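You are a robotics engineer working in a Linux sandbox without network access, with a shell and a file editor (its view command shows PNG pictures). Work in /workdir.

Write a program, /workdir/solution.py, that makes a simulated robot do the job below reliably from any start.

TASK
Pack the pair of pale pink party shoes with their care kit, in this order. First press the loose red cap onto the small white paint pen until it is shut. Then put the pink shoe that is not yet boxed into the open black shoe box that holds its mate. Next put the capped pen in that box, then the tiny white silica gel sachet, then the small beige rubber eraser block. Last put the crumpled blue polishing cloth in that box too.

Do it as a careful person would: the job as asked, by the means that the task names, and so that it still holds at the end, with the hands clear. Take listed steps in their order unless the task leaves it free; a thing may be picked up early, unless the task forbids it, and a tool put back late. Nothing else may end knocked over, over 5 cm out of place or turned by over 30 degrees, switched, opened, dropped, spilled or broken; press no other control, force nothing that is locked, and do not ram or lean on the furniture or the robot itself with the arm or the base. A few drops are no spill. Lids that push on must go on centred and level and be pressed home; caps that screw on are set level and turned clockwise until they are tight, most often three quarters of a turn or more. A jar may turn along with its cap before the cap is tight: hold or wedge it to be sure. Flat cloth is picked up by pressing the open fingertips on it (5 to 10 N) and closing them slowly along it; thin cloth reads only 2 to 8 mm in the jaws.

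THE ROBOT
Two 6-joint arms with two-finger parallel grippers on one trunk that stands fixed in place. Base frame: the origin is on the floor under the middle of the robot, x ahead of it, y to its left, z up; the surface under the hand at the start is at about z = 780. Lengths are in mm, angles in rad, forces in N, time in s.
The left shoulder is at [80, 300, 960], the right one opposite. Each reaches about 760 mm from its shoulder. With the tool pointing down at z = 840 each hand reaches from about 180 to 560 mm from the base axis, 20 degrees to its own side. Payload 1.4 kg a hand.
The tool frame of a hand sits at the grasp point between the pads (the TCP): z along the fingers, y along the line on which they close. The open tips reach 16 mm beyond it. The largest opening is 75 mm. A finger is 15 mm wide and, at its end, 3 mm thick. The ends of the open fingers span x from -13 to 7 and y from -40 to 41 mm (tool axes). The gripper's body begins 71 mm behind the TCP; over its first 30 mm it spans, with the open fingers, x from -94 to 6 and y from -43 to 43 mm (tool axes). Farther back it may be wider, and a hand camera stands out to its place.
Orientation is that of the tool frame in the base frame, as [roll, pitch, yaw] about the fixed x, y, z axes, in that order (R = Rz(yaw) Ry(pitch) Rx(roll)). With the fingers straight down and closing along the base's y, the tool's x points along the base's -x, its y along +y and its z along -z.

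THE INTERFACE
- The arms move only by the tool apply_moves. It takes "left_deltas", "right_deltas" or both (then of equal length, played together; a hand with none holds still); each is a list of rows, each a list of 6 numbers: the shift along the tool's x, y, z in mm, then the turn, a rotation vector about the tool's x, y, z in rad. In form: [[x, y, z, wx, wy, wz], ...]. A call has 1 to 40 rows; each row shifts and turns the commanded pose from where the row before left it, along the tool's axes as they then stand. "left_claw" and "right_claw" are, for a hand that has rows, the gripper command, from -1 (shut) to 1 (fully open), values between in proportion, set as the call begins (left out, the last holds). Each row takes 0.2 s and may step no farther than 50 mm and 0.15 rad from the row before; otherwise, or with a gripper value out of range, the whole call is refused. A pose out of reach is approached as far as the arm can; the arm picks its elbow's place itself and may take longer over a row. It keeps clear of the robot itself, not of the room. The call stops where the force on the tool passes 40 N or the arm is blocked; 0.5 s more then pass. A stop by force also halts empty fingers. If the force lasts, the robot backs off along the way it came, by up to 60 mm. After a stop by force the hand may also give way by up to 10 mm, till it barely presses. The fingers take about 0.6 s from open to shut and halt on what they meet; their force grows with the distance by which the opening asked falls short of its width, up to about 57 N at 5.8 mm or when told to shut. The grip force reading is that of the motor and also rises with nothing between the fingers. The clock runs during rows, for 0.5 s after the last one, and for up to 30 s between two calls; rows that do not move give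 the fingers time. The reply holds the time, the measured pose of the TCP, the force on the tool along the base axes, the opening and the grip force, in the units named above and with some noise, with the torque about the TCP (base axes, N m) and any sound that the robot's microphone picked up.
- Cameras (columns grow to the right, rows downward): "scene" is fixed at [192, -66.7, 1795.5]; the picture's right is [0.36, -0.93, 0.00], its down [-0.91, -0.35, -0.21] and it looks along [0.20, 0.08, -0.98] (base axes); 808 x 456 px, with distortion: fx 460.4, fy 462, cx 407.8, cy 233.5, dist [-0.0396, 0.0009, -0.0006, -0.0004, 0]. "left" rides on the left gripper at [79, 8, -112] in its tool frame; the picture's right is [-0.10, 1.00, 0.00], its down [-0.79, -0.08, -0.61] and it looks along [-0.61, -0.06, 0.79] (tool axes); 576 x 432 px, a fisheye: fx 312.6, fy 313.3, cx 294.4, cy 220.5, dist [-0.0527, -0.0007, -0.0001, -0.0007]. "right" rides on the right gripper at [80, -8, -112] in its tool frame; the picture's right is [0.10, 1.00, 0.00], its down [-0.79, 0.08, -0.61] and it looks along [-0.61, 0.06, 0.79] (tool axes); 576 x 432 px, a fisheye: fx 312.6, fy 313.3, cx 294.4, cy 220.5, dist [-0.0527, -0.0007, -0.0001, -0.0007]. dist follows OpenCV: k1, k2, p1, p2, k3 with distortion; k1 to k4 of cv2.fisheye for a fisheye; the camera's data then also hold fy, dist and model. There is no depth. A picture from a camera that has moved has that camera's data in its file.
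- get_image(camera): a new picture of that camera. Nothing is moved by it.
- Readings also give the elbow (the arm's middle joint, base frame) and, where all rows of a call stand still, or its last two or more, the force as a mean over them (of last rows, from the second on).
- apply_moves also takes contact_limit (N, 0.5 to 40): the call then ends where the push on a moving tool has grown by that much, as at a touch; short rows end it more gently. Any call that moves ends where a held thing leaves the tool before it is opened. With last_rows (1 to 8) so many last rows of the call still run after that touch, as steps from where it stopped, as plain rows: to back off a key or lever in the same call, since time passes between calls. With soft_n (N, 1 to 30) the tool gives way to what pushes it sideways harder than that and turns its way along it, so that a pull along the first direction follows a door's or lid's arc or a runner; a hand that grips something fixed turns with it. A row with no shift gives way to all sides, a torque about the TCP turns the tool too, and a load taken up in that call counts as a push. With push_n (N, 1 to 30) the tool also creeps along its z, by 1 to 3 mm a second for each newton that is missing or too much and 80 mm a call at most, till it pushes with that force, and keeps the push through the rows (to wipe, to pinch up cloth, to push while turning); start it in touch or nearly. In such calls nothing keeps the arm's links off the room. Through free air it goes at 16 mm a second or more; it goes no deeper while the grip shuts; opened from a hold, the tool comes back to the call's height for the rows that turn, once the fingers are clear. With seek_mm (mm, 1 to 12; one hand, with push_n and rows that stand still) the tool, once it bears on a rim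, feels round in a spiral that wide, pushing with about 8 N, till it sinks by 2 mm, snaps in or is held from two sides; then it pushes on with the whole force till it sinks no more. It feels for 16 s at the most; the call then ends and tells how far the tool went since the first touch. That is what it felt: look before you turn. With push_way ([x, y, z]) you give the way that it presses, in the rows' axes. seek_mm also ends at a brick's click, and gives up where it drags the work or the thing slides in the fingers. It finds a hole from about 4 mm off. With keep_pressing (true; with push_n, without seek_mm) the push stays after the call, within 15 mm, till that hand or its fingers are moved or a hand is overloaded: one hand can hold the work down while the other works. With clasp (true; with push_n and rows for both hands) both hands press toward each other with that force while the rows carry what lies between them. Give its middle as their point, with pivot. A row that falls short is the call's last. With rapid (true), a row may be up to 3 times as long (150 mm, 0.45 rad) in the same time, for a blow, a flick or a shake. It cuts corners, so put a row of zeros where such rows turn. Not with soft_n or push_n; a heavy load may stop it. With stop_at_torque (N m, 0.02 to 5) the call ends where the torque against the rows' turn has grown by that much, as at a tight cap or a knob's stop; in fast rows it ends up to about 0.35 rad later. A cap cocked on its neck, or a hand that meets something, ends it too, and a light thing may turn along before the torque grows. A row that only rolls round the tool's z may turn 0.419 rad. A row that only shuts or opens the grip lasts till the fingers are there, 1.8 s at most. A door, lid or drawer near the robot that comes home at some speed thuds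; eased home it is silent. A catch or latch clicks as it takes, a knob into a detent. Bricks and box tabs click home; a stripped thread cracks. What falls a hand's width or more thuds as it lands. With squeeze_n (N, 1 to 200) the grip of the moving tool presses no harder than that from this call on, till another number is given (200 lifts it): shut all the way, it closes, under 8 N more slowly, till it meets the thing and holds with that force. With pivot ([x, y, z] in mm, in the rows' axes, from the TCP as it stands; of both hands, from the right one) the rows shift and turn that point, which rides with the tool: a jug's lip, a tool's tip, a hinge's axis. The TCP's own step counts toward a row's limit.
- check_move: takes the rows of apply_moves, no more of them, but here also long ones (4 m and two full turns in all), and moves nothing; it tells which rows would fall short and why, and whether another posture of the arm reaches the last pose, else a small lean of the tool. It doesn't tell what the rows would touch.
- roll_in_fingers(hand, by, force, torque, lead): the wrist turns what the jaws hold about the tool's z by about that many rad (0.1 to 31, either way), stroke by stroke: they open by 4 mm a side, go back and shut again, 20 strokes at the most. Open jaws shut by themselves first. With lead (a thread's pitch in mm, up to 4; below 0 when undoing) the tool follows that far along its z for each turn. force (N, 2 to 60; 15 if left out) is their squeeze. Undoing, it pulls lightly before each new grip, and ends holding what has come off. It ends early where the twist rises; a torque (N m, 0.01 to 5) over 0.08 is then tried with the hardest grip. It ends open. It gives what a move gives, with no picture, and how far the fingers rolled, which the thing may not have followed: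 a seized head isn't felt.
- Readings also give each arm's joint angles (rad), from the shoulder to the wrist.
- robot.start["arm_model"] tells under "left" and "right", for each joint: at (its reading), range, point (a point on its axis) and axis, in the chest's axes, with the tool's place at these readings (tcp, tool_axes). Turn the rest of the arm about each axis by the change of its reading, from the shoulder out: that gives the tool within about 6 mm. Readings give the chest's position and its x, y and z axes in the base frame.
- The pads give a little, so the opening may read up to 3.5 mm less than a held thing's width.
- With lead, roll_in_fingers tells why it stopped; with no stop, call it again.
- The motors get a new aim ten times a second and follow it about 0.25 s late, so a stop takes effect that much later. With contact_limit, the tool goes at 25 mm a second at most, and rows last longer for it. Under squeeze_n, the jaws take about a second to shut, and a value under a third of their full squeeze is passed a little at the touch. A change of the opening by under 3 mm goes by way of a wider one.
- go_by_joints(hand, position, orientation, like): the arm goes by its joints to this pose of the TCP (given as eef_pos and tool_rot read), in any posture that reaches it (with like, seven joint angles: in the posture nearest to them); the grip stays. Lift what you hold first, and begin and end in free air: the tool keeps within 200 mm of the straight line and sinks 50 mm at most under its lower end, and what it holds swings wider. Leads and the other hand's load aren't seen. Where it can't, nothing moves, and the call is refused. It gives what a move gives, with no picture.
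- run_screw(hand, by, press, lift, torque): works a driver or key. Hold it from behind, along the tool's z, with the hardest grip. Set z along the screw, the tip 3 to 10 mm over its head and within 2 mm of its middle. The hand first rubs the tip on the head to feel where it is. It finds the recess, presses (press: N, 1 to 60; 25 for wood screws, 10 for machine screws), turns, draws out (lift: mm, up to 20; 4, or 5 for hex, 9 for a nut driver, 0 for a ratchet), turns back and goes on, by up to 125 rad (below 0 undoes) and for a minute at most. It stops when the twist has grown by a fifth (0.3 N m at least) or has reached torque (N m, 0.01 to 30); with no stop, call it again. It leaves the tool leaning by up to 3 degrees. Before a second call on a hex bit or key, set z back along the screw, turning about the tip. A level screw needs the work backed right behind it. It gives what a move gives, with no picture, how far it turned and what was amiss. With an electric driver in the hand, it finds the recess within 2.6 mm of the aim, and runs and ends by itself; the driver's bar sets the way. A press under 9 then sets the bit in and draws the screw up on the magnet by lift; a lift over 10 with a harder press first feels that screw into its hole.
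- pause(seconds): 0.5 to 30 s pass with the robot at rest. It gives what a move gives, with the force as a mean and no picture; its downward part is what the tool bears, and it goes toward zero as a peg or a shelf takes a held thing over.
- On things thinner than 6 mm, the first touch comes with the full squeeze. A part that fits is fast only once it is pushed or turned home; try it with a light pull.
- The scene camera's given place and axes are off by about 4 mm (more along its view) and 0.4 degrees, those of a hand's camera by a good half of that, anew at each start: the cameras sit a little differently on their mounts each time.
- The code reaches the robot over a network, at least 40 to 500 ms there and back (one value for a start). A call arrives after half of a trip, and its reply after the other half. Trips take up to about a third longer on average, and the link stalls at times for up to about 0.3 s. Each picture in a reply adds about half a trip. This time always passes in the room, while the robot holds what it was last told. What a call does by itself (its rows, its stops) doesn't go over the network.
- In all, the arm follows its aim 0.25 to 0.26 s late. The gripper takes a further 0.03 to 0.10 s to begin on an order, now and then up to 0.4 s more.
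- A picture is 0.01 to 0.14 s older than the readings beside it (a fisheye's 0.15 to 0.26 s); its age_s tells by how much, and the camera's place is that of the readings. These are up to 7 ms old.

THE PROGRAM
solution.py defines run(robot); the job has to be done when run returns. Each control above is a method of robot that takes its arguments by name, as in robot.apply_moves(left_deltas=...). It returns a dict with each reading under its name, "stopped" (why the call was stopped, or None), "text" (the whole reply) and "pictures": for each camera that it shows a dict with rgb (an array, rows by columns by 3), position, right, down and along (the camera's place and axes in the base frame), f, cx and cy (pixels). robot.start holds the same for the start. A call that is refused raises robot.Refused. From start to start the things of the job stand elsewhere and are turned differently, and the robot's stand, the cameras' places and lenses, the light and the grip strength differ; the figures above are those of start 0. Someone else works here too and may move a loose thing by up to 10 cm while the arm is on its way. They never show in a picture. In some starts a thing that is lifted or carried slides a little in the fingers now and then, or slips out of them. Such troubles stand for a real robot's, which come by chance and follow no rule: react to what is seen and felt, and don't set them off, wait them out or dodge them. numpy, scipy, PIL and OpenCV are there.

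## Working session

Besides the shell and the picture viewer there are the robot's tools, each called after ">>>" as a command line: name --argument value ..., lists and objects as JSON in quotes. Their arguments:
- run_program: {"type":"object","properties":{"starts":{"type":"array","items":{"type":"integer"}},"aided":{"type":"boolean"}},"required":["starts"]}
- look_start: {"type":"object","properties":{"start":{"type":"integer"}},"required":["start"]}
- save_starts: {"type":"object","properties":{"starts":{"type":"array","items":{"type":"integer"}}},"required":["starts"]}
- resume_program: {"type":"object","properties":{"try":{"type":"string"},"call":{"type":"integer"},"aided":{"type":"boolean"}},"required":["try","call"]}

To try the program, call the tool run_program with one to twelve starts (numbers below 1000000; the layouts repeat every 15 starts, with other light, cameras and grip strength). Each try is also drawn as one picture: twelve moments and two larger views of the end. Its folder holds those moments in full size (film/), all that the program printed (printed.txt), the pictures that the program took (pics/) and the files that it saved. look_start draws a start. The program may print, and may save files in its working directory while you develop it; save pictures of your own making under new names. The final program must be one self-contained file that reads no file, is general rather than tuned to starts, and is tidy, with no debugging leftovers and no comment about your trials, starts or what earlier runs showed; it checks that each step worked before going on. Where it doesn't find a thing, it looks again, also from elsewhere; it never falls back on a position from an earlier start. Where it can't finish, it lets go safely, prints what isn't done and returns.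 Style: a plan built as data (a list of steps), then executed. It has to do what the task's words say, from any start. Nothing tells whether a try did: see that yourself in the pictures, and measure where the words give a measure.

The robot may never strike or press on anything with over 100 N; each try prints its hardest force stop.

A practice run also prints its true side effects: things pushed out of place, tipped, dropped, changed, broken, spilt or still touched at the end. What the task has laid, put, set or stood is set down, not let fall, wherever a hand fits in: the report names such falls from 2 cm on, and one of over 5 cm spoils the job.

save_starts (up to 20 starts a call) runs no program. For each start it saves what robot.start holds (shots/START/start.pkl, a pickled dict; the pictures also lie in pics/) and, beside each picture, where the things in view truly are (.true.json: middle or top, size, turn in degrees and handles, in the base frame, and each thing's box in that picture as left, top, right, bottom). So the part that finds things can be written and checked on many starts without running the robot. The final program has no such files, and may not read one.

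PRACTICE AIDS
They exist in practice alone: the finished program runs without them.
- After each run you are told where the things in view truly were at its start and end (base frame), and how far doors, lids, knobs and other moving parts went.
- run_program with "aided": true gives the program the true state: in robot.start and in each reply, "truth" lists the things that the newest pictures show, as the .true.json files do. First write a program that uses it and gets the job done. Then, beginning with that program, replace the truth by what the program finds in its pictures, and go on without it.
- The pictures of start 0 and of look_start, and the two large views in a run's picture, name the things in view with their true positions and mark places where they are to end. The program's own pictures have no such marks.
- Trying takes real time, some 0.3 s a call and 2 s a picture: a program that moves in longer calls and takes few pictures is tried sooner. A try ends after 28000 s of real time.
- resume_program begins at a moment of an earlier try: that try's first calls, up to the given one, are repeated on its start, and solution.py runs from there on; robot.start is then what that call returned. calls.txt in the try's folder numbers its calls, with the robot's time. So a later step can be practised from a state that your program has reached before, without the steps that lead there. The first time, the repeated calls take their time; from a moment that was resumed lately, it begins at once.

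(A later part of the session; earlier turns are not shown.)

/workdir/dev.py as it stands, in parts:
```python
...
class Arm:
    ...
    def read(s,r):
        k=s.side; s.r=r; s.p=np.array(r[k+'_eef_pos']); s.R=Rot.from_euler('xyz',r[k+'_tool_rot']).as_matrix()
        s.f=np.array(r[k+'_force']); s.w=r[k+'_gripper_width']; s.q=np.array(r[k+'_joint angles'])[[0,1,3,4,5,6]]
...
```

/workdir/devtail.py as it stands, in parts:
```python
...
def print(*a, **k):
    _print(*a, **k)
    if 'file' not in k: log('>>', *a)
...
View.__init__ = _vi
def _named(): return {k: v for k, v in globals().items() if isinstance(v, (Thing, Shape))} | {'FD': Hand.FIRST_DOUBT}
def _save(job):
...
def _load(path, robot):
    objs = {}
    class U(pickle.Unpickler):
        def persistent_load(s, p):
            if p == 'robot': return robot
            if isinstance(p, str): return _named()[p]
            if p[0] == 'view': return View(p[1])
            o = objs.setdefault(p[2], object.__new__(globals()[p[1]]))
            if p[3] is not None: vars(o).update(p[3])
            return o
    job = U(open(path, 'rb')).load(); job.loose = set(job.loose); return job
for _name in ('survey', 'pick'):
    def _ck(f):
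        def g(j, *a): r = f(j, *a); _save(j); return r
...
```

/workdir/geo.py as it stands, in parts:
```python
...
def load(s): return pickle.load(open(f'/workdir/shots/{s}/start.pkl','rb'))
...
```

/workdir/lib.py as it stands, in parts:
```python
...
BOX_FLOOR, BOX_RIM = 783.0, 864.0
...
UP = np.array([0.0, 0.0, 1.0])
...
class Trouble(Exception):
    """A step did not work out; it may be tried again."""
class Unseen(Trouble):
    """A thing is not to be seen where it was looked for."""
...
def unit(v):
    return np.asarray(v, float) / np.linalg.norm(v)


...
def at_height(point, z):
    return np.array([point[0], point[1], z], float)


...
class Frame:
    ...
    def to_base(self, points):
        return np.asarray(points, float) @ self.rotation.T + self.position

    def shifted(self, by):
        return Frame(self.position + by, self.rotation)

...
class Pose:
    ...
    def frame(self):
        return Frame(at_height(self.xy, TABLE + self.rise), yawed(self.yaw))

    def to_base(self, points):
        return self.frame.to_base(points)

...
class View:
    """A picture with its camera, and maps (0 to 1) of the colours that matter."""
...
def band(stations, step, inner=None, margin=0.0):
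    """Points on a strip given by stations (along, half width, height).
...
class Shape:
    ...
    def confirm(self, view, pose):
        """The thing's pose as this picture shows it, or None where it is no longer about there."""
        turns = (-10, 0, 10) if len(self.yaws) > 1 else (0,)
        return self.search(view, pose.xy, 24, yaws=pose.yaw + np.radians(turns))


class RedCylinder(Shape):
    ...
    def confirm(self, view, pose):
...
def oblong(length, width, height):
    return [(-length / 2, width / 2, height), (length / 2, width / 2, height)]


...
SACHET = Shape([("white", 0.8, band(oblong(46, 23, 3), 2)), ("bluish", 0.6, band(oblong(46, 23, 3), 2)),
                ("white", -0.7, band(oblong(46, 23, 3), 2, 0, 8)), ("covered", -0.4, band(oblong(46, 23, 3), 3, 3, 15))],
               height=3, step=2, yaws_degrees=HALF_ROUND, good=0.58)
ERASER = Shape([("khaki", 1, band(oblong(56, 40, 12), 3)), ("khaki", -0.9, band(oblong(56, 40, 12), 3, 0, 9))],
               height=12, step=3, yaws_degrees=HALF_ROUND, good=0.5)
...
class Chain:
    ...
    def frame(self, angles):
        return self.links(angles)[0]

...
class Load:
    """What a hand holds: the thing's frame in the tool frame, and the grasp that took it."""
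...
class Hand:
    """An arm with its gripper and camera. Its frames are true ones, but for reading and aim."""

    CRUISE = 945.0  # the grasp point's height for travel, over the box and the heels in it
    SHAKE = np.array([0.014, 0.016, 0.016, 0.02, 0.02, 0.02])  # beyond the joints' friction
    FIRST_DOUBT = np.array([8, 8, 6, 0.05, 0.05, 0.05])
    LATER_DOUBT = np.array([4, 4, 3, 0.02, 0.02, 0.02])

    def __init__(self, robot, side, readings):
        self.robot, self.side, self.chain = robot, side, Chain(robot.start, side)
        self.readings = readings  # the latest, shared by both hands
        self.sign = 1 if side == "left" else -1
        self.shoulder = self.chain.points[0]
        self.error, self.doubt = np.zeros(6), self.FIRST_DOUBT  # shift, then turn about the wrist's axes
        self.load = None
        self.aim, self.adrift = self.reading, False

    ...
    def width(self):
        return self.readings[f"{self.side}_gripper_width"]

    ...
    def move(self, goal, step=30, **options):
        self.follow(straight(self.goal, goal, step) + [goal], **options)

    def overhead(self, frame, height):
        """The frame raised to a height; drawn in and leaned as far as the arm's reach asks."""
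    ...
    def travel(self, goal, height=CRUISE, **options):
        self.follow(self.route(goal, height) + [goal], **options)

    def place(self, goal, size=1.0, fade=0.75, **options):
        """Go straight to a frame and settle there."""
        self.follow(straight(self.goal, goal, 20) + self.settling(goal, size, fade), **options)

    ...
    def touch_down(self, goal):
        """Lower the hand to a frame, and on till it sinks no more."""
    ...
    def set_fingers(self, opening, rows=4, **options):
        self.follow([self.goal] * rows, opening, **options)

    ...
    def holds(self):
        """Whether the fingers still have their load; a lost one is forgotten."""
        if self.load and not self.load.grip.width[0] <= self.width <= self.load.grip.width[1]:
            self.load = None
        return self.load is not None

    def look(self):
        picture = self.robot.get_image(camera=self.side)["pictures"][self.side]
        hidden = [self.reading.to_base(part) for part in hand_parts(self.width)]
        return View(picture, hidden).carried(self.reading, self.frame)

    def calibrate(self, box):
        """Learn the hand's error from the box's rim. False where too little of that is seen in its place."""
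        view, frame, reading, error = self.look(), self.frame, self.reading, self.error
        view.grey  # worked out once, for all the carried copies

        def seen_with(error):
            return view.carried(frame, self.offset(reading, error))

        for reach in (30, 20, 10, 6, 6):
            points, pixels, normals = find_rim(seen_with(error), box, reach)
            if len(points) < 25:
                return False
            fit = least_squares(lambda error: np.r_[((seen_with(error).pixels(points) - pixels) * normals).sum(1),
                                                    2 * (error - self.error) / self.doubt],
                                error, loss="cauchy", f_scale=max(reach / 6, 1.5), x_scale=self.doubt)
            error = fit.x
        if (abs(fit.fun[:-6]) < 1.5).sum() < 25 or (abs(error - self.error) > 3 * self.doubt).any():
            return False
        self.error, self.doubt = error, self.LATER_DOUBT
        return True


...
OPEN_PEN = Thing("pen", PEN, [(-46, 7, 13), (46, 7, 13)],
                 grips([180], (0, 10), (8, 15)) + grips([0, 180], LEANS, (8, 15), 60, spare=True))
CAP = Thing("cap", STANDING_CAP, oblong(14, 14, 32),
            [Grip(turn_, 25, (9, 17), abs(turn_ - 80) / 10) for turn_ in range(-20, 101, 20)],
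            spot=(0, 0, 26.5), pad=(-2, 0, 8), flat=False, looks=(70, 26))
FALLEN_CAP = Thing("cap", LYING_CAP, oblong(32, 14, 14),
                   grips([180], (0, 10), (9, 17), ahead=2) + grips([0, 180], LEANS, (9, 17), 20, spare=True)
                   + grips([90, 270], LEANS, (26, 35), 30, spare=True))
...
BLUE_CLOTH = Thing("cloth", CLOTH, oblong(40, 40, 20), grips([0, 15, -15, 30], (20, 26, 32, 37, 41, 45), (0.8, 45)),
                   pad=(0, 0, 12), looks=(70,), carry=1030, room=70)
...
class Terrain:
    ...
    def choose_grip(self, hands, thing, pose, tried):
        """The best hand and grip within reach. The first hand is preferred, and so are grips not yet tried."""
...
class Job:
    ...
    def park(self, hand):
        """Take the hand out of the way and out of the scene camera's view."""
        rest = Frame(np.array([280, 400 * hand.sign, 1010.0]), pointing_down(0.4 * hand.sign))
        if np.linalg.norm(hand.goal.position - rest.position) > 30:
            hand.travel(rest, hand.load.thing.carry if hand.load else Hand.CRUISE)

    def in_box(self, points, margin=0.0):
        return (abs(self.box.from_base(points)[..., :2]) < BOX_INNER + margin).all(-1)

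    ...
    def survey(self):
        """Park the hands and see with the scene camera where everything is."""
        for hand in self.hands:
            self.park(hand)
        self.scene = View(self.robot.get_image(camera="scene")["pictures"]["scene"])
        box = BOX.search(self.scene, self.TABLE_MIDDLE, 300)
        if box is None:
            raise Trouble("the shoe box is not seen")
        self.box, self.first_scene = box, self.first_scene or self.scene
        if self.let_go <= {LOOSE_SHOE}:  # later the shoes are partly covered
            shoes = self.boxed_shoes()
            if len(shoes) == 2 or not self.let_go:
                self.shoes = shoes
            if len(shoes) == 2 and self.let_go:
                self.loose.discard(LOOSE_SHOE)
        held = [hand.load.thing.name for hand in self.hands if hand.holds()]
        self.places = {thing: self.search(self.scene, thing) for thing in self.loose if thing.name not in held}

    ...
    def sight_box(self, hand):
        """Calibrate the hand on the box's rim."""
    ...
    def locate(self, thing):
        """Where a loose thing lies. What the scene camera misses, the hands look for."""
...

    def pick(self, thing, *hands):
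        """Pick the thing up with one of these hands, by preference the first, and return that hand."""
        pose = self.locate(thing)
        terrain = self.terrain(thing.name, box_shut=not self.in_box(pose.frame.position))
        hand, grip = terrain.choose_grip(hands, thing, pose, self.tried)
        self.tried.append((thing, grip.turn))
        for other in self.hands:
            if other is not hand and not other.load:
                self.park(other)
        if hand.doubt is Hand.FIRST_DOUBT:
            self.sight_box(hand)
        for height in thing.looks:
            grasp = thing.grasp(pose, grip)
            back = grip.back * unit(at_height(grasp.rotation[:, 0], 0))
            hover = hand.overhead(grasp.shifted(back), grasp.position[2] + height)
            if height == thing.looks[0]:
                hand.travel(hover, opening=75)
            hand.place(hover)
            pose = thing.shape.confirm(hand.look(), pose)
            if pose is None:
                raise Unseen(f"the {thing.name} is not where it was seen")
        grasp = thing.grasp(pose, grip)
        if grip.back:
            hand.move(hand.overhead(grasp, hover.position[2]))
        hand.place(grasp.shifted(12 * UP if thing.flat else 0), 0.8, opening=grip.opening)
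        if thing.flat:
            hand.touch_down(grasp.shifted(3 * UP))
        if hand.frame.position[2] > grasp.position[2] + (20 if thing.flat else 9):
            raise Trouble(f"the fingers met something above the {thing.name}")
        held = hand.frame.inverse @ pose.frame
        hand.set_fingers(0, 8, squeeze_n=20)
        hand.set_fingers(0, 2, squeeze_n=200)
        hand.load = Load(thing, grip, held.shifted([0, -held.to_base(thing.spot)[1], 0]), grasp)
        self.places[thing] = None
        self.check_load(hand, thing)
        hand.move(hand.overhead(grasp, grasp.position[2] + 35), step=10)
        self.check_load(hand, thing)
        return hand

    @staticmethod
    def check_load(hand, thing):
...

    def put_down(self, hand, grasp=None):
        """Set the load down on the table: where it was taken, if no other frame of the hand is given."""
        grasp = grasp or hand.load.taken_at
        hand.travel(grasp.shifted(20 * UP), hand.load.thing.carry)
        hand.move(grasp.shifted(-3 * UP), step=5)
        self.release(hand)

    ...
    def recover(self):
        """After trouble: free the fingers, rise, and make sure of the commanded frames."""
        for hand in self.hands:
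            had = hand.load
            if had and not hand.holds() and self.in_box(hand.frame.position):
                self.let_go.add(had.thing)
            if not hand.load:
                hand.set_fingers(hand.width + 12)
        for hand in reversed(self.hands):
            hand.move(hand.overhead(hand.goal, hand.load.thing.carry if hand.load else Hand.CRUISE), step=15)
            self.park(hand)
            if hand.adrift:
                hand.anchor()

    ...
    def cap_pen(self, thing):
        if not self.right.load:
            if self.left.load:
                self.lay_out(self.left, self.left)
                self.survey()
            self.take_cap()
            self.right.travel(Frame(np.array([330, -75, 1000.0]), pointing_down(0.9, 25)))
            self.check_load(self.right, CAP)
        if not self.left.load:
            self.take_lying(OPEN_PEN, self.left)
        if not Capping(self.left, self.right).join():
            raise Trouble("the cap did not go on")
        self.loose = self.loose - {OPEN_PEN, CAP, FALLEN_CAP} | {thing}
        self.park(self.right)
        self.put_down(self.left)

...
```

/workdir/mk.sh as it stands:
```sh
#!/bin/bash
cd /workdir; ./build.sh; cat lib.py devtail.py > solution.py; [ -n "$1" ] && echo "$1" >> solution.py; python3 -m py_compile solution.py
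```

```bash
cd /workdir; cp -r src src_v4; python3 - <<'E'
import re
def sub(path, old, new):
    s = open(path).read()
    assert s.count(old) == 1, (path, old, s.count(old))
    open(path, 'w').write(s.replace(old, new))

sub('src/b_view.py', '''                ("white", -0.7, band(oblong(46, 23, 3), 2, 0, 8)), ("covered", -0.4, band(oblong(46, 23, 3), 3, 3, 15))],
''', '''                ("white", -0.7, band(oblong(46, 23, 3), 2, 0, 8)),
                ("covered", -0.4, band(oblong(46, 23, 3), 3, 3, 15))],
''')
e = 'src/e_hand.py'
sub(e, '''    FIRST_DOUBT = np.array([8, 8, 6, 0.05, 0.05, 0.05])
''', '''    FIRST_DOUBT = np.array([8, 8, 6, 0.05, 0.05, 0.05])  # about its error, before a calibration and after
''')
sub(e, '''        self.error, self.doubt = np.zeros(6), self.FIRST_DOUBT  # shift, then turn about the wrist's axes
''', '''        self.error, self.calibrated = np.zeros(6), False  # shift, then turn about the wrist's axes
''')
sub(e, '''        """Whether the fingers still have their load; a lost one is forgotten."""
        if self.load and not self.load.grip.width[0] <= self.width <= self.load.grip.width[1]:
            self.load = None
        return self.load is not None
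''', '''        """Whether the fingers still have their load."""
        return self.load is not None and self.load.grip.width[0] <= self.width <= self.load.grip.width[1]

    def check_load(self):
        if not self.holds():
            raise Trouble(f"the {self.load.thing.name} is not in the fingers, which read {self.width} mm")
''')
sub(e, '''        view.grey  # worked out once, for all the carried copies
''', '''        doubt = self.LATER_DOUBT if self.calibrated else self.FIRST_DOUBT
        view.grey  # worked out once, for all the carried copies
''')
sub(e, "2 * (error - self.error) / self.doubt]", "2 * (error - self.error) / doubt]")
sub(e, "x_scale=self.doubt)", "x_scale=doubt)")
sub(e, "> 3 * self.doubt).any()", "> 3 * doubt).any()")
sub(e, "self.error, self.doubt = error, self.LATER_DOUBT", "self.error, self.calibrated = error, True")

h = 'src/h_job.py'
sub(h, '''        for hand in self.hands:
            self.park(hand)
        self.scene = View(''', '''        for hand in self.hands:
            self.park(hand)
            if hand.load:
                hand.check_load()
        self.scene = View(''')
sub(h, "for hand in self.hands if hand.holds()]", "for hand in self.hands if hand.load]")
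s = open(h).read()
a, b = s.index('    def pick(self, thing, *hands):'), s.index('    def put_down(self')
s = s[:a] + '''    def pick(self, thing, *hands):
        """Pick the thing up with one of these hands, by preference the first, and return that hand."""
        pose = self.locate(thing)
        terrain = self.terrain(thing.name, box_shut=not self.in_box(pose.frame.position))
        hand, grip = terrain.choose_grip(hands, thing, pose, self.tried)
        self.tried.append((thing, grip.turn))
        for other in self.hands:
            if other is not hand and not other.load:
                self.park(other)
        if not hand.calibrated:
            self.sight_box(hand)
        self.seize(hand, thing, grip, self.close_in(hand, thing, grip, pose))
        self.places[thing] = None
        return hand

    @staticmethod
    def close_in(hand, thing, grip, pose):
        """Bring the open hand over the thing, and return the pose that its own camera sees from there."""
        for height in thing.looks:
            grasp = thing.grasp(pose, grip)
            back = grip.back * unit(at_height(grasp.rotation[:, 0], 0))
            hover = hand.overhead(grasp.shifted(back), grasp.position[2] + height)
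            if height == thing.looks[0]:
                hand.travel(hover, opening=75)
            hand.place(hover)
            pose = thing.shape.confirm(hand.look(), pose)
            if pose is None:
                raise Unseen(f"the {thing.name} is not where it was seen")
        if grip.back:
            hand.move(hand.overhead(thing.grasp(pose, grip), hover.position[2]))
        return pose

    @staticmethod
    def seize(hand, thing, grip, pose):
        """Lower the fingers round the thing, shut them, gently at first, and lift it a little."""
        grasp = thing.grasp(pose, grip)
        hand.place(grasp.shifted(12 * UP if thing.flat else 0), 0.8, opening=grip.opening)
        if thing.flat:
            hand.touch_down(grasp.shifted(3 * UP))
        if hand.frame.position[2] > grasp.position[2] + (20 if thing.flat else 9):
            raise Trouble(f"the fingers met something above the {thing.name}")
        held = hand.frame.inverse @ pose.frame
        hand.set_fingers(0, 8, squeeze_n=20)
        hand.set_fingers(0, 2, squeeze_n=200)
        hand.load = Load(thing, grip, held.shifted([0, -held.to_base(thing.spot)[1], 0]), grasp)
        hand.check_load()
        hand.move(hand.overhead(grasp, grasp.position[2] + 35), step=10)
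        hand.check_load()

    def unload(self, hand):
        """Note that the hand's load leaves the fingers, and whether it does so over the box."""
        if self.in_box(hand.frame.position, 20 if hand.frame.position[2] > BOX_RIM else 0):
            self.let_go.add(hand.load.thing)
        hand.load = None

    def release(self, hand):
        """Open the fingers just enough, and draw them straight up."""
        wider = 35 if hand.load.thing is BLUE_CLOTH else 10
        self.unload(hand)
        hand.set_fingers(hand.width + wider, 5)
        hand.move(hand.overhead(hand.goal, hand.frame.position[2] + 45), step=8)

''' + s[b:]
s = s.replace('''            had = hand.load
            if had and not hand.holds() and self.in_box(hand.frame.position):
                self.let_go.add(had.thing)
''', '''            if hand.load and not hand.holds():
                self.unload(hand)
''')
s = s.replace("self.check_load(self.right, CAP)", "self.right.check_load()").replace("self.check_load(hand, thing)", "hand.check_load()")
s = s.replace('''        self.loose = self.loose - {OPEN_PEN, CAP, FALLEN_CAP} | {thing}
''', '''        self.loose = self.loose - {OPEN_PEN, CAP, FALLEN_CAP} | {thing}
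        self.let_go.clear()
''')
open(h, 'w').write(s)
sub('devtail.py', " | {'FD': Hand.FIRST_DOUBT}", " | {'FD': Hand.FIRST_DOUBT}")
sub('devtail.py', "job.loose = set(job.loose); return job", "job.loose = set(job.loose)\n    for h in job.hands: vars(h).setdefault('calibrated', vars(h).get('doubt') is not Hand.FIRST_DOUBT)\n    return job")
E
grep -n "doubt\|check_load\|holds" mock.py off.py; ./build.sh; awk 'length>120{print FILENAME": "FNR}' lib.py
python3 - <<'E'
import ast,re
s=open('/workdir/lib.py').read(); t=ast.parse(s)
names=set()
for n in ast.walk(t):
    if isinstance(n,(ast.FunctionDef,ast.ClassDef)): names.add(n.name)
    if isinstance(n,ast.Name) and isinstance(n.ctx,ast.Store): names.add(n.id)
    if isinstance(n,ast.Attribute) and isinstance(n.ctx,ast.Store): names.add(n.attr)
    if isinstance(n,ast.alias): names.add(n.asname or n.name)
    if isinstance(n,ast.arg): names.add(n.arg)
print([k for k in sorted(names) if len(re.findall(r'\b%s\b'%k,s))<2])
E
cat mock.py
```

```text
mock.py:30:def cal(s,b): s.doubt=Hand.LATER_DOUBT; s.robot.pics+=1; return True
['__matmul__']
import lib, sys, time
from lib import *; from geo import load
np.set_printoptions(precision=1,suppress=True,linewidth=200)
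class Mock:
    class Refused(Exception): pass
    def __init__(s,n):
        s.start=load(n); s.ch={k:Chain(s.start,k) for k in('left','right')}; s.t=0; s.calls=0; s.pics=0
        s.fr={k:Frame(np.array(s.start[k+'_eef_pos']),Rotation.from_euler('xyz',s.start[k+'_tool_rot']).as_matrix()) for k in s.ch}; s.w={'left':75,'right':75}; s.next=0
    def reply(s):
        r=dict(stopped=None,text='heard: snap',pictures=s.start['pictures']); s.calls+=1
        for k,f in s.fr.items():
            q=s.ch[k].solve(f); q=np.zeros(6) if q is None else q
            r[k+'_eef_pos']=f.position; r[k+'_tool_rot']=Rotation.from_matrix(f.rotation).as_euler('xyz'); r[k+'_joint angles']=np.insert(q,2,0); r[k+'_gripper_width']=s.w[k]
        return r
    def apply_moves(s,**a):
        for k in s.ch:
            rows=a.get(k+'_deltas',[]); assert len(rows)<=40
            for r in rows:
                r=np.array(r); assert np.linalg.norm(r[:3])<=50 and np.linalg.norm(r[3:])<=.15,r
                s.fr[k]=s.fr[k]@Frame(r[:3],turn(r[3:]))
                if s.ch[k].solve(s.fr[k]) is None: print('   unreachable',k,s.fr[k].position)
            if k+'_claw' in a: s.w[k]=s.next if a[k+'_claw']==-1 else (a[k+'_claw']+1)*37.5
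        s.t+=.7+.2*max(len(a.get(k+'_deltas',[])) for k in s.ch); return s.reply()
    def pause(s,seconds): s.t+=seconds; return s.reply()
    def get_image(s,camera): s.pics+=1; s.t+=.4; return s.reply()
    def go_by_joints(s,**a): return s.reply()
def ang(R):
    e=Rotation.from_matrix(R@DOWN.T).as_euler('ZYX',degrees=True); return e*[1,-1,1]
RedCylinder.confirm=Shape.confirm=lambda s,v,p:p; BluePatch.confirm=staticmethod(lambda v,p:p)
def cal(s,b): s.doubt=Hand.LATER_DOUBT; s.robot.pics+=1; return True
Hand.calibrate=cal
def jn(s):
    s.left.travel(s.holding(s.nib,s.pen_way,s.PEN_SPIN,0)); s.right.travel(s.holding(s.mouth,s.cap_way,s.CAP_SPIN,90)); s.right.move(s.holding(s.mouth,s.cap_way,s.CAP_SPIN,-20))
    for h in(s.left,s.right):
        if not h.reaches(h.goal): print('   CAPPING unreachable',h.side,h.angles)
    s.right.load=None; s.part(); return True
Capping.join=jn
Hand.touch_down=lambda s,g:s.move(g)
cg=Terrain.choose_grip
def cg2(s,h,t,p,tr):
    h,g=cg(s,h,t,p,tr); h.robot.next=np.mean(g.width); f=t.grasp(p,g); print('  grip',t.name,h.side,f.position,ang(f.rotation),'w',g.width,'cost %.0f'%s.grip_cost(t,p,g)); return h,g
Terrain.choose_grip=cg2
cs=Terrain.choose_spot
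def cs2(s,h,b):
    t=time.time(); f=cs(s,h,b); print('       spot',b.from_base(f.position),ang(f.rotation),'%.1fs'%(time.time()-t)); return f
Terrain.choose_spot=cs2
sv=Job.survey
def sv2(s):
    sv(s)
    if SHUT_PEN in s.loose: s.places[SHUT_PEN]=Job.search(s,s.scene,OPEN_PEN)
    for t in s.let_go: s.places[t]=None
Job.survey=sv2
rl=Job.release
def rl2(s,h):
    if h.load.thing is LOOSE_SHOE:
        f=h.frame@h.load.frame; s.mockshoe=Pose(*f.position[:2],np.arctan2(*f.rotation[1::-1,0])); print('       shoe',s.box.from_base(f.position),np.degrees(s.mockshoe.yaw).round())
    rl(s,h)
Job.release=rl2
lib.print=lambda *a:None if a[0]=='Done:' else print(*a)
for n in map(int,sys.argv[1:]):
    print('start',n); m=Mock(n); t=time.time(); run(m); print('  time %.0f calls %d pics %d cpu %.0f'%(m.t,m.calls,m.pics,time.time()-t))
```

```bash
cd /workdir; sed -i 's/s.doubt=Hand.LATER_DOUBT/s.calibrated=True/' mock.py; grep -h -A4 '!!' runs/020_start16/log.txt | grep -v snap | cut -c1-260 | tail -22; echo; grep -h -A3 '!!.*le' runs/021_start27/log.txt | cut -c1-260 | head; ls runs/020_start16 runs/020_start16/film | head -40; python3 mock.py 0 | tail -15
```

```text
  52  98.3 bear gap -25.8 aside 3.8 swing 4.4
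  53 100.5 bear gap -19.6 aside 2.1 swing 3.5
  53 100.5 press True gap -19.6 aside 2.1 swing 3.5 shift [-17.1 -11.9   2.7] nib [45.2  2.8  9.8]
  54 102.0       T cap [325 160 915 169  50] 
--
  72 149.0    !! apply_moves stopped in row 11 (right hand): the held thing left the tool; the commanded pose is now the measured one ['stopped in row 11 (right hand): the held thing left the tool; the commanded pose is now the measured one']
  72 149.0 >> put the shoe into the box: a move was stopped: stopped in row 11 (right hand): the held thing left the tool; the commanded pose is now the measured one
  73 151.0 set_fingers l [ 282.4  401.3 1007.7] lag [ 2.4  1.3 -2.3] [ 0.1 -0.2 -0.1] w 33.2
  74 152.5 set_fingers r [338.  -11.1 982.2] lag [-0.4 -0.5 -0.9] [-0.2 -0.   0.1] w 12.0
  75 153.5 move r [338.  -11.1 982.2] lag [-0.4 -0.5 -0.9] [-0.3 -0.2  0.2] w 12.0

  19  46.4    !! apply_moves stopped in row 7 (right hand): the held thing left the tool; the commanded pose is now the measured one ['heard: thud', 'stopped in row 7 (right hand): the held thing left the tool; the commanded pose is now the measured one']
  19  46.4 >> press the cap onto the pen: a move was stopped: stopped in row 7 (right hand): the held thing left the tool; the commanded pose is now the measured one
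  20  48.1 set_fingers l [ 283.6  400.3 1008. ] lag [ 3.6  0.3 -2. ] [ 0.2  0.4 -0.2] w 75.0
  21  50.0 set_fingers r [309.8 111.3 960.1] lag [-1.5  1.   0.3] [0.  0.  0.2] w 12.0
runs/020_start16:
calls.txt
ck007.pkl
ck018.pkl
ck031.pkl
ck062.pkl
ck069.pkl
ck079.pkl
ck102.pkl
ck125.pkl
ck135.pkl
ck161.pkl
ck171.pkl
ck186.pkl
ck196.pkl
ck208.pkl
ck216.pkl
ck231.pkl
film
film.png
log.txt
pics
printed.txt
solution.py

runs/020_start16/film:
00_0s.png
01_24s.png
02_48s.png
03_92s.png
04_125s.png
05_149s.png
06_182s.png
07_222s.png
08_271s.png
09_376s.png
10_442s.png
11_492s.png
start 0
  grip cap right [304.3 177.2 812.9] [40. 25.  0.] w (9, 17) cost 4
  grip pen left [344.2 197.2 796. ] [ 2.3 -0.   0. ] w (8, 15) cost 0
  grip shoe right [ 404.5 -175.4  840. ] [ 5. 28.  0.] w (46, 69) cost 0
       shoe [ 4. 40.  3.] 178.0
  grip capped pen left [337.8 197.  797. ] [ 2.3 14.   0. ] w (8, 15) cost 0
       spot [ 0.  -9.3 55. ] [-101.   14.    0.] 0.4s
  grip sachet left [537. 250. 797.] [-16.9  14.    0. ] w (15, 27) cost 1
       spot [-97.1  58.7  58.4] [-101.   14.    0.] 0.4s
  grip eraser left [504.2 188.5 797. ] [-19.7  14.    0. ] w (34, 45) cost 0
       spot [-97.1  52.5  65.1] [-101.   14.    0.] 0.4s
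  grip cloth right [ 652.8 -167.   796.4] [ 0. 37.  0.] w (0.8, 45) cost 4
       spot [ -9.1 -13.   68.2] [55.8 37.   0. ] 0.1s
  time 323 calls 134 pics 31 cpu 18
```

```bash
cd /workdir; grep -h '>>' runs/02[0-8]_*/log.txt | grep -v 'Done:' | cut -c12-170 | sort | uniq -c | sort -rn | head -30; echo; grep -h "^ *[0-9]* *[0-9.]* set_fingers.* w [0-9]\.[0-9]*$" runs/02[12]_*/log.txt | awk '{print $NF}' | sort -n | uniq -c | tr '\n' ';'; echo; grep -h "^ *[0-9]* *[0-9.]* \(move\|travel\|place\).* w [0-7]\.[0-9]*$" runs/02[12]_*/log.txt | awk '{print $NF}' | sort -n | uniq -c | tr '\n' ';'
```

```text
     10 >> press the cap onto the pen: the cap is not where it was seen
      6 >> put the shoe into the box: the shoe in the box is not seen
      6 >> put the shoe into the box: the shoe caught on its way into the box
      6 >> press the cap onto the pen: the cap is not in the fingers, which read 0.0 mm
      5 >> put the eraser into the box: the eraser is not where it was seen
      5 >> FAILED: put the shoe into the box
      4 >> press the cap onto the pen: the cap is not to be seen
      4 >> press the cap onto the pen: the cap is not found
      3 >> put the sachet into the box: the sachet is not in the fingers, which read 0.0 mm
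      3 >> put the pen into the box: the capped pen is not in the fingers, which read 0.0 mm
      3 >> press the cap onto the pen: the pen's nib is not seen
      3 >> FAILED: put the eraser into the box
      3 >> FAILED: press the cap onto the pen
      2 >> put the shoe into the box: the shoe is not found
      2 >> put the eraser into the box: the fingers met something above the eraser
      2 >> put the eraser into the box: the eraser is not in the fingers, which read 0.0 mm
      2 >> Not done: press the cap onto the pen; put the shoe into the box; put the pen into the box; put the sachet into the box; put the eraser into the box; put the
      1 >> put the shoe into the box: a move was stopped: stopped in row 11 (right hand): the held thing left the tool; the commanded pose is now the measured one
      1 >> put the cloth into the box: the right hand does not see the box where it was
      1 >> put the cloth into the box: a move was stopped: stopped in row 6 (right hand): the force on the tool passed its limit at 40 N (the readings are from after t
      1 >> press the cap onto the pen: the pen is not where it was seen
      1 >> press the cap onto the pen: a move was stopped: stopped in row 7 (right hand): the held thing left the tool; the commanded pose is now the measured one
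      1 >> FAILED: put the sachet into the box
      1 >> FAILED: put the pen into the box

      1 0.0;      1 2.0;      1 2.2;      4 2.3;      2 2.4;      5 2.5;      7 2.6;      1 2.7;      4 2.8;      1 2.9;      1 3.0;      5 3.1;      1 3.2;      1 7.9;
     10 2.0;      8 2.1;     10 2.2;     40 2.3;     12 2.4;     40 2.5;     36 2.6;     19 2.8;     10 2.9;     20 3.1;     10 3.2;
```

View /workdir/runs/020_start16/film/06_182s.png

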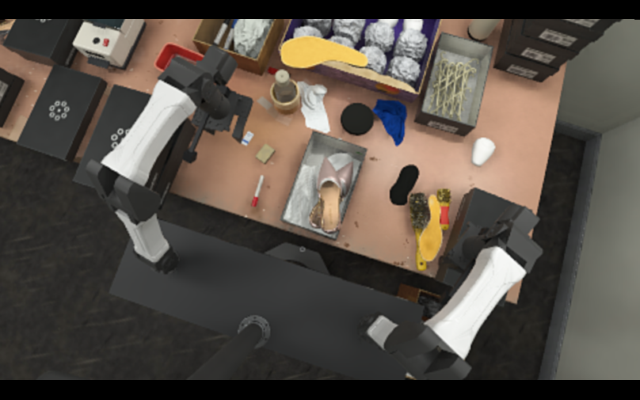

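```bash
cd /workdir; python3 - <<'E'
def sub(path, old, new):
    s = open(path).read()
    assert s.count(old) == 1, (path, old, s.count(old))
    open(path, 'w').write(s.replace(old, new))
sub('src/e_hand.py', "return self.load is not None and self.load.grip.width[0] <= self.width <= self.load.grip.width[1]", "return self.load is not None and self.width > 0.7")
sub('src/e_hand.py', '''raise Trouble(f"the {self.load.thing.name} is not in the fingers, which read {self.width} mm")''', '''raise Trouble(f"the {self.load.thing.name} has left the fingers")''')
sub('src/h_job.py', '''        hand.load = Load(thing, grip, held.shifted([0, -held.to_base(thing.spot)[1], 0]), grasp)
        hand.check_load()
''', '''        if not grip.width[0] <= hand.width <= grip.width[1]:
            raise Trouble(f"the fingers did not shut on the {thing.name}, but at {hand.width} mm")
        hand.load = Load(thing, grip, held.shifted([0, -held.to_base(thing.spot)[1], 0]), grasp)
''')
E
./mk.sh; python3 mock.py 9 | tail -3
```

```text
  grip cloth right [ 650.6 -173.   796.7] [ 0. 32.  0.] w (0.8, 45) cost 3
       spot [-15.1 -13.   69.9] [39.9 32.   0. ] 0.1s
  time 313 calls 134 pics 31 cpu 17
```

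>>> run_program --starts '[45,46,48,49,50,51,52,53,54,55,57,69]' --aided true

```text
start 45: the program ran to its end; ended at 453 s after 185 calls; force stops 0; side effects: none; picture: runs/029_start45/film.png
truly, at the start (base frame, mm): paint pen middle [345.0, 188.0, 786.0], turned -88.0 degrees; right party shoe middle [340.0, -188.0, 834.0], turned 95.0 degrees; open shoe box top [411.0, -7.0, 783.0], turned -92.0 degrees; silica gel sachet middle [542.0, 241.0, 781.0], turned 73.0 degrees; crepe eraser middle [508.0, 179.0, 788.0], turned -18.0 degrees; polishing cloth middle [700.0, -157.0, 788.0], its own corners [[702.0, -78.0, 803.0], [617.0, -189.0, 781.0], [664.0, -202.0, 791.0], [763.0, -151.0, 799.0]], 94% lying open; shoe brush middle [372.0, -328.0, 796.0], turned 20.0 degrees; pink right shoe ankle chain middle [387.0, -215.0, 827.0], turned to 0.0 degrees (shut -70.0, open 70.0); worn insole middle [398.0, -363.0, 790.0], its own corners [[316.0, -345.0, 793.0], [298.0, -389.0, 790.0], [489.0, -353.0, 791.0], [494.0, -335.0, 786.0]], 100% lying open; short end of the ankle strap middle [441.0, -189.0, 865.0]; suede brush middle [464.0, -386.0, 790.0], turned 16.0 degrees; ankle strap middle [404.0, -161.0, 841.0]; foam half insole middle [503.0, -246.0, 784.0], its own corners [[454.0, -213.0, 784.0], [434.0, -250.0, 784.0], [555.0, -281.0, 784.0], [569.0, -243.0, 784.0]], 100% lying open; pen cap middle [310.0, 171.0, 796.0], turned -90.0 degrees; hollow toe form middle [286.0, -193.0, 801.0], turned 95.0 degrees; shoe box lid middle [382.0, -514.0, 850.0], turned -95.0 degrees
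truly, at the end (base frame, mm): paint pen middle [409.0, 8.0, 817.0], turned 146.0 degrees; right party shoe middle [410.0, 21.0, 840.0], turned 94.0 degrees; silica gel sachet middle [397.0, -50.0, 812.0], turned 34.0 degrees; crepe eraser middle [403.0, 32.0, 831.0], turned -91.0 degrees; polishing cloth middle [401.0, -11.0, 835.0], its own corners [[349.0, -45.0, 829.0], [421.0, -75.0, 822.0], [418.0, -28.0, 826.0], [386.0, 41.0, 855.0]], 57% lying open; lid of the front GOLD EU 36 box middle [339.0, 552.0, 938.0], turned -89.0 degrees; shoe box middle [339.0, 552.0, 910.0], turned -89.0 degrees; shoe box lid middle [335.0, 548.0, 850.0], turned -92.0 degrees; shoe box lid middle [382.0, -514.0, 850.0], turned -95.0 degrees; worn insole middle [398.0, -363.0, 790.0], its own corners [[316.0, -345.0, 793.0], [298.0, -389.0, 790.0], [489.0, -353.0, 791.0], [494.0, -335.0, 786.0]], 100% lying open; shoe box middle [335.0, 548.0, 822.0], turned -92.0 degrees; shoe box middle [382.0, -514.0, 822.0], turned -95.0 degrees; shoe brush middle [372.0, -328.0, 796.0], turned 20.0 degrees; suede brush middle [464.0, -386.0, 790.0], turned 16.0 degrees; foam half insole middle [503.0, -246.0, 784.0], its own corners [[454.0, -213.0, 784.0], [434.0, -250.0, 784.0], [555.0, -281.0, 784.0], [569.0, -243.0, 784.0]], 100% lying open; ankle strap middle [329.0, -67.0, 847.0]
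truly, parts that move: pink right shoe ankle chain turns from -70 (shut) to 70 (open) degrees: 0 at the start, -70 to 18.6 on the way, 6.4 at the end; pink left shoe ankle chain turns from -70 (shut) to 70 (open) degrees: 0 at the start, -2.6 to 0.5 on the way, 0.5 at the end
Done: press the cap onto the pen
Done: put the shoe into the box
Done: put the pen into the box
Done: put the sachet into the box
Done: put the eraser into the box
Done: put the cloth into the box

start 46: the program ran to its end; ended at 364 s after 182 calls; force stops 0; side effects: none; picture: runs/029_start46/film.png
truly, at the start (base frame, mm): paint pen middle [345.0, 138.0, 786.0], turned -88.0 degrees; right party shoe middle [365.0, -221.0, 834.0], turned -103.0 degrees; open shoe box top [411.0, -57.0, 783.0], turned -92.0 degrees; silica gel sachet middle [495.0, 233.0, 781.0], turned -103.0 degrees; crepe eraser middle [462.0, 158.0, 788.0], turned -18.0 degrees; polishing cloth middle [700.0, -207.0, 788.0], its own corners [[702.0, -128.0, 803.0], [617.0, -239.0, 781.0], [664.0, -252.0, 791.0], [763.0, -201.0, 799.0]], 94% lying open; shoe brush middle [372.0, -378.0, 796.0], turned 20.0 degrees; hollow toe form middle [417.0, -233.0, 801.0], turned -103.0 degrees; ankle strap middle [295.0, -227.0, 841.0]; foam half insole middle [503.0, -296.0, 784.0], its own corners [[454.0, -263.0, 784.0], [434.0, -300.0, 784.0], [555.0, -331.0, 784.0], [569.0, -293.0, 784.0]], 100% lying open; pink right shoe ankle chain middle [328.0, -181.0, 827.0], turned to 0.0 degrees (shut -70.0, open 70.0); worn insole middle [398.0, -413.0, 790.0], its own corners [[316.0, -395.0, 793.0], [298.0, -439.0, 790.0], [489.0, -403.0, 791.0], [494.0, -385.0, 786.0]], 100% lying open; short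 end of the ankle strap middle [270.0, -186.0, 866.0]; suede brush middle [464.0, -436.0, 790.0], turned 16.0 degrees; pink left shoe ankle chain middle [355.0, -119.0, 831.0], turned to 0.0 degrees (shut -70.0, open 70.0); ankle strap middle [336.0, -109.0, 847.0]
truly, at the end (base frame, mm): paint pen middle [410.0, -77.0, 808.0], turned 4.0 degrees; right party shoe middle [414.0, -13.0, 840.0], turned -94.0 degrees; open shoe box top [412.0, -54.0, 783.0], turned -92.0 degrees; silica gel sachet middle [499.0, -58.0, 793.0], turned -92.0 degrees; crepe eraser middle [411.0, -4.0, 823.0], turned 4.0 degrees; polishing cloth middle [484.0, -40.0, 825.0], its own corners [[430.0, -17.0, 852.0], [485.0, -115.0, 826.0], [478.0, -74.0, 830.0], [514.0, 14.0, 823.0]], 72% lying open; lid of the front GOLD EU 36 box middle [339.0, 502.0, 938.0], turned -89.0 degrees; shoe box middle [339.0, 502.0, 910.0], turned -89.0 degrees; shoe box lid middle [335.0, 498.0, 850.0], turned -92.0 degrees; shoe box middle [335.0, 498.0, 822.0], turned -92.0 degrees; shoe box lid middle [382.0, -564.0, 850.0], turned -95.0 degrees; worn insole middle [398.0, -413.0, 790.0], its own corners [[316.0, -395.0, 793.0], [298.0, -439.0, 790.0], [489.0, -403.0, 791.0], [494.0, -385.0, 786.0]], 100% lying open; shoe brush middle [372.0, -378.0, 796.0], turned 20.0 degrees; shoe box middle [382.0, -564.0, 822.0], turned -95.0 degrees; suede brush middle [464.0, -436.0, 790.0], turned 16.0 degrees; foam half insole middle [503.0, -296.0, 784.0], its own corners [[454.0, -263.0, 784.0], [434.0, -300.0, 784.0], [555.0, -331.0, 784.0], [569.0, -293.0, 784.0]], 100% lying open
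truly, parts that move: pink right shoe ankle chain turns from -70 (shut) to 70 (open) degrees: 0 at the start, -70 to 0 on the way, -3.9 at the end; pink left shoe ankle chain turns from -70 (shut) to 70 (open) degrees: 0 at the start, 0 to 1.7 on the way, 1.7 at the end
Done: press the cap onto the pen
Done: put the shoe into the box
Done: put the pen into the box
Done: put the sachet into the box
Done: put the eraser into the box
Done: put the cloth into the box

start 48: the program ran to its end; ended at 414 s after 188 calls; force stops 0; side effects: none; picture: runs/029_start48/film.png
truly, at the start (base frame, mm): paint pen middle [345.0, 138.0, 786.0], turned -88.0 degrees; right party shoe middle [340.0, -239.0, 834.0], turned 89.0 degrees; open shoe box top [411.0, -57.0, 783.0], turned -92.0 degrees; silica gel sachet middle [571.0, 179.0, 781.0], turned -51.0 degrees; crepe eraser middle [521.0, 106.0, 788.0], turned -49.0 degrees; polishing cloth middle [700.0, -207.0, 788.0], its own corners [[702.0, -128.0, 803.0], [617.0, -239.0, 781.0], [664.0, -252.0, 791.0], [763.0, -201.0, 799.0]], 94% lying open; pink right shoe ankle chain middle [384.0, -271.0, 827.0], turned to 0.0 degrees (shut -70.0, open 70.0); short end of the ankle strap middle [440.0, -253.0, 866.0]; ankle strap middle [407.0, -218.0, 841.0]; shoe brush middle [372.0, -378.0, 796.0], turned 20.0 degrees; foam half insole middle [503.0, -296.0, 784.0], its own corners [[454.0, -263.0, 784.0], [434.0, -300.0, 784.0], [555.0, -331.0, 784.0], [569.0, -293.0, 784.0]], 100% lying open; worn insole middle [398.0, -413.0, 790.0], its own corners [[316.0, -395.0, 793.0], [298.0, -439.0, 790.0], [489.0, -403.0, 791.0], [494.0, -385.0, 786.0]], 100% lying open; hollow toe form middle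 [286.0, -238.0, 801.0], turned 89.0 degrees; suede brush middle [464.0, -436.0, 790.0], turned 16.0 degrees; pink left shoe ankle chain middle [355.0, -119.0, 831.0], turned to 0.0 degrees (shut -70.0, open 70.0); ankle strap middle [336.0, -109.0, 847.0]
truly, at the end (base frame, mm): paint pen middle [402.0, -49.0, 814.0], turned 171.0 degrees; right party shoe middle [406.0, -36.0, 842.0], turned 86.0 degrees; open shoe box top [411.0, -57.0, 783.0], turned -92.0 degrees; silica gel sachet middle [310.0, -25.0, 819.0], turned -176.0 degrees; crepe eraser middle [345.0, -33.0, 837.0], turned -79.0 degrees; polishing cloth middle [409.0, -56.0, 829.0], its own corners [[365.0, -65.0, 843.0], [390.0, -109.0, 810.0], [403.0, -69.0, 835.0], [430.0, -15.0, 829.0]], 46% lying open; worn insole middle [398.0, -413.0, 790.0], its own corners [[316.0, -395.0, 793.0], [298.0, -439.0, 790.0], [489.0, -403.0, 791.0], [494.0, -385.0, 786.0]], 100% lying open; shoe box lid middle [382.0, -564.0, 850.0], turned -95.0 degrees; shoe brush middle [372.0, -378.0, 796.0], turned 20.0 degrees; shoe box middle [382.0, -564.0, 822.0], turned -95.0 degrees; suede brush middle [464.0, -436.0, 790.0], turned 16.0 degrees; foam half insole middle [503.0, -296.0, 784.0], its own corners [[454.0, -263.0, 784.0], [434.0, -300.0, 784.0], [555.0, -331.0, 784.0], [569.0, -293.0, 784.0]], 100% lying open; ankle strap middle [337.0, -117.0, 847.0]; pink left shoe ankle chain middle [358.0, -127.0, 831.0], turned to 5.1 degrees (shut -70.0, open 70.0); short end of the ankle strap middle [307.0, -79.0, 870.0]; left party shoe middle [405.0, -101.0, 838.0], turned -95.0 degrees
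truly, parts that move: pink right shoe ankle chain turns from -70 (shut) to 70 (open) degrees: 0 at the start, -70 to 4.5 on the way, 4.5 at the end; pink left shoe ankle chain turns from -70 (shut) to 70 (open) degrees: 0 at the start, 0 to 5.1 on the way, 5.1 at the end; lighter button slides from 0 (shut) to 4 (open) mm: -0 at the start, -0 to -0 on the way, -0 at the end
Done: press the cap onto the pen
Done: put the shoe into the box
Done: put the pen into the box
Done: put the sachet into the box
Done: put the eraser into the box
Done: put the cloth into the box

start 49: the program ran to its end; ended at 414 s after 190 calls; force stops 1, the hardest at 40 N; side effects: none; picture: runs/029_start49/film.png
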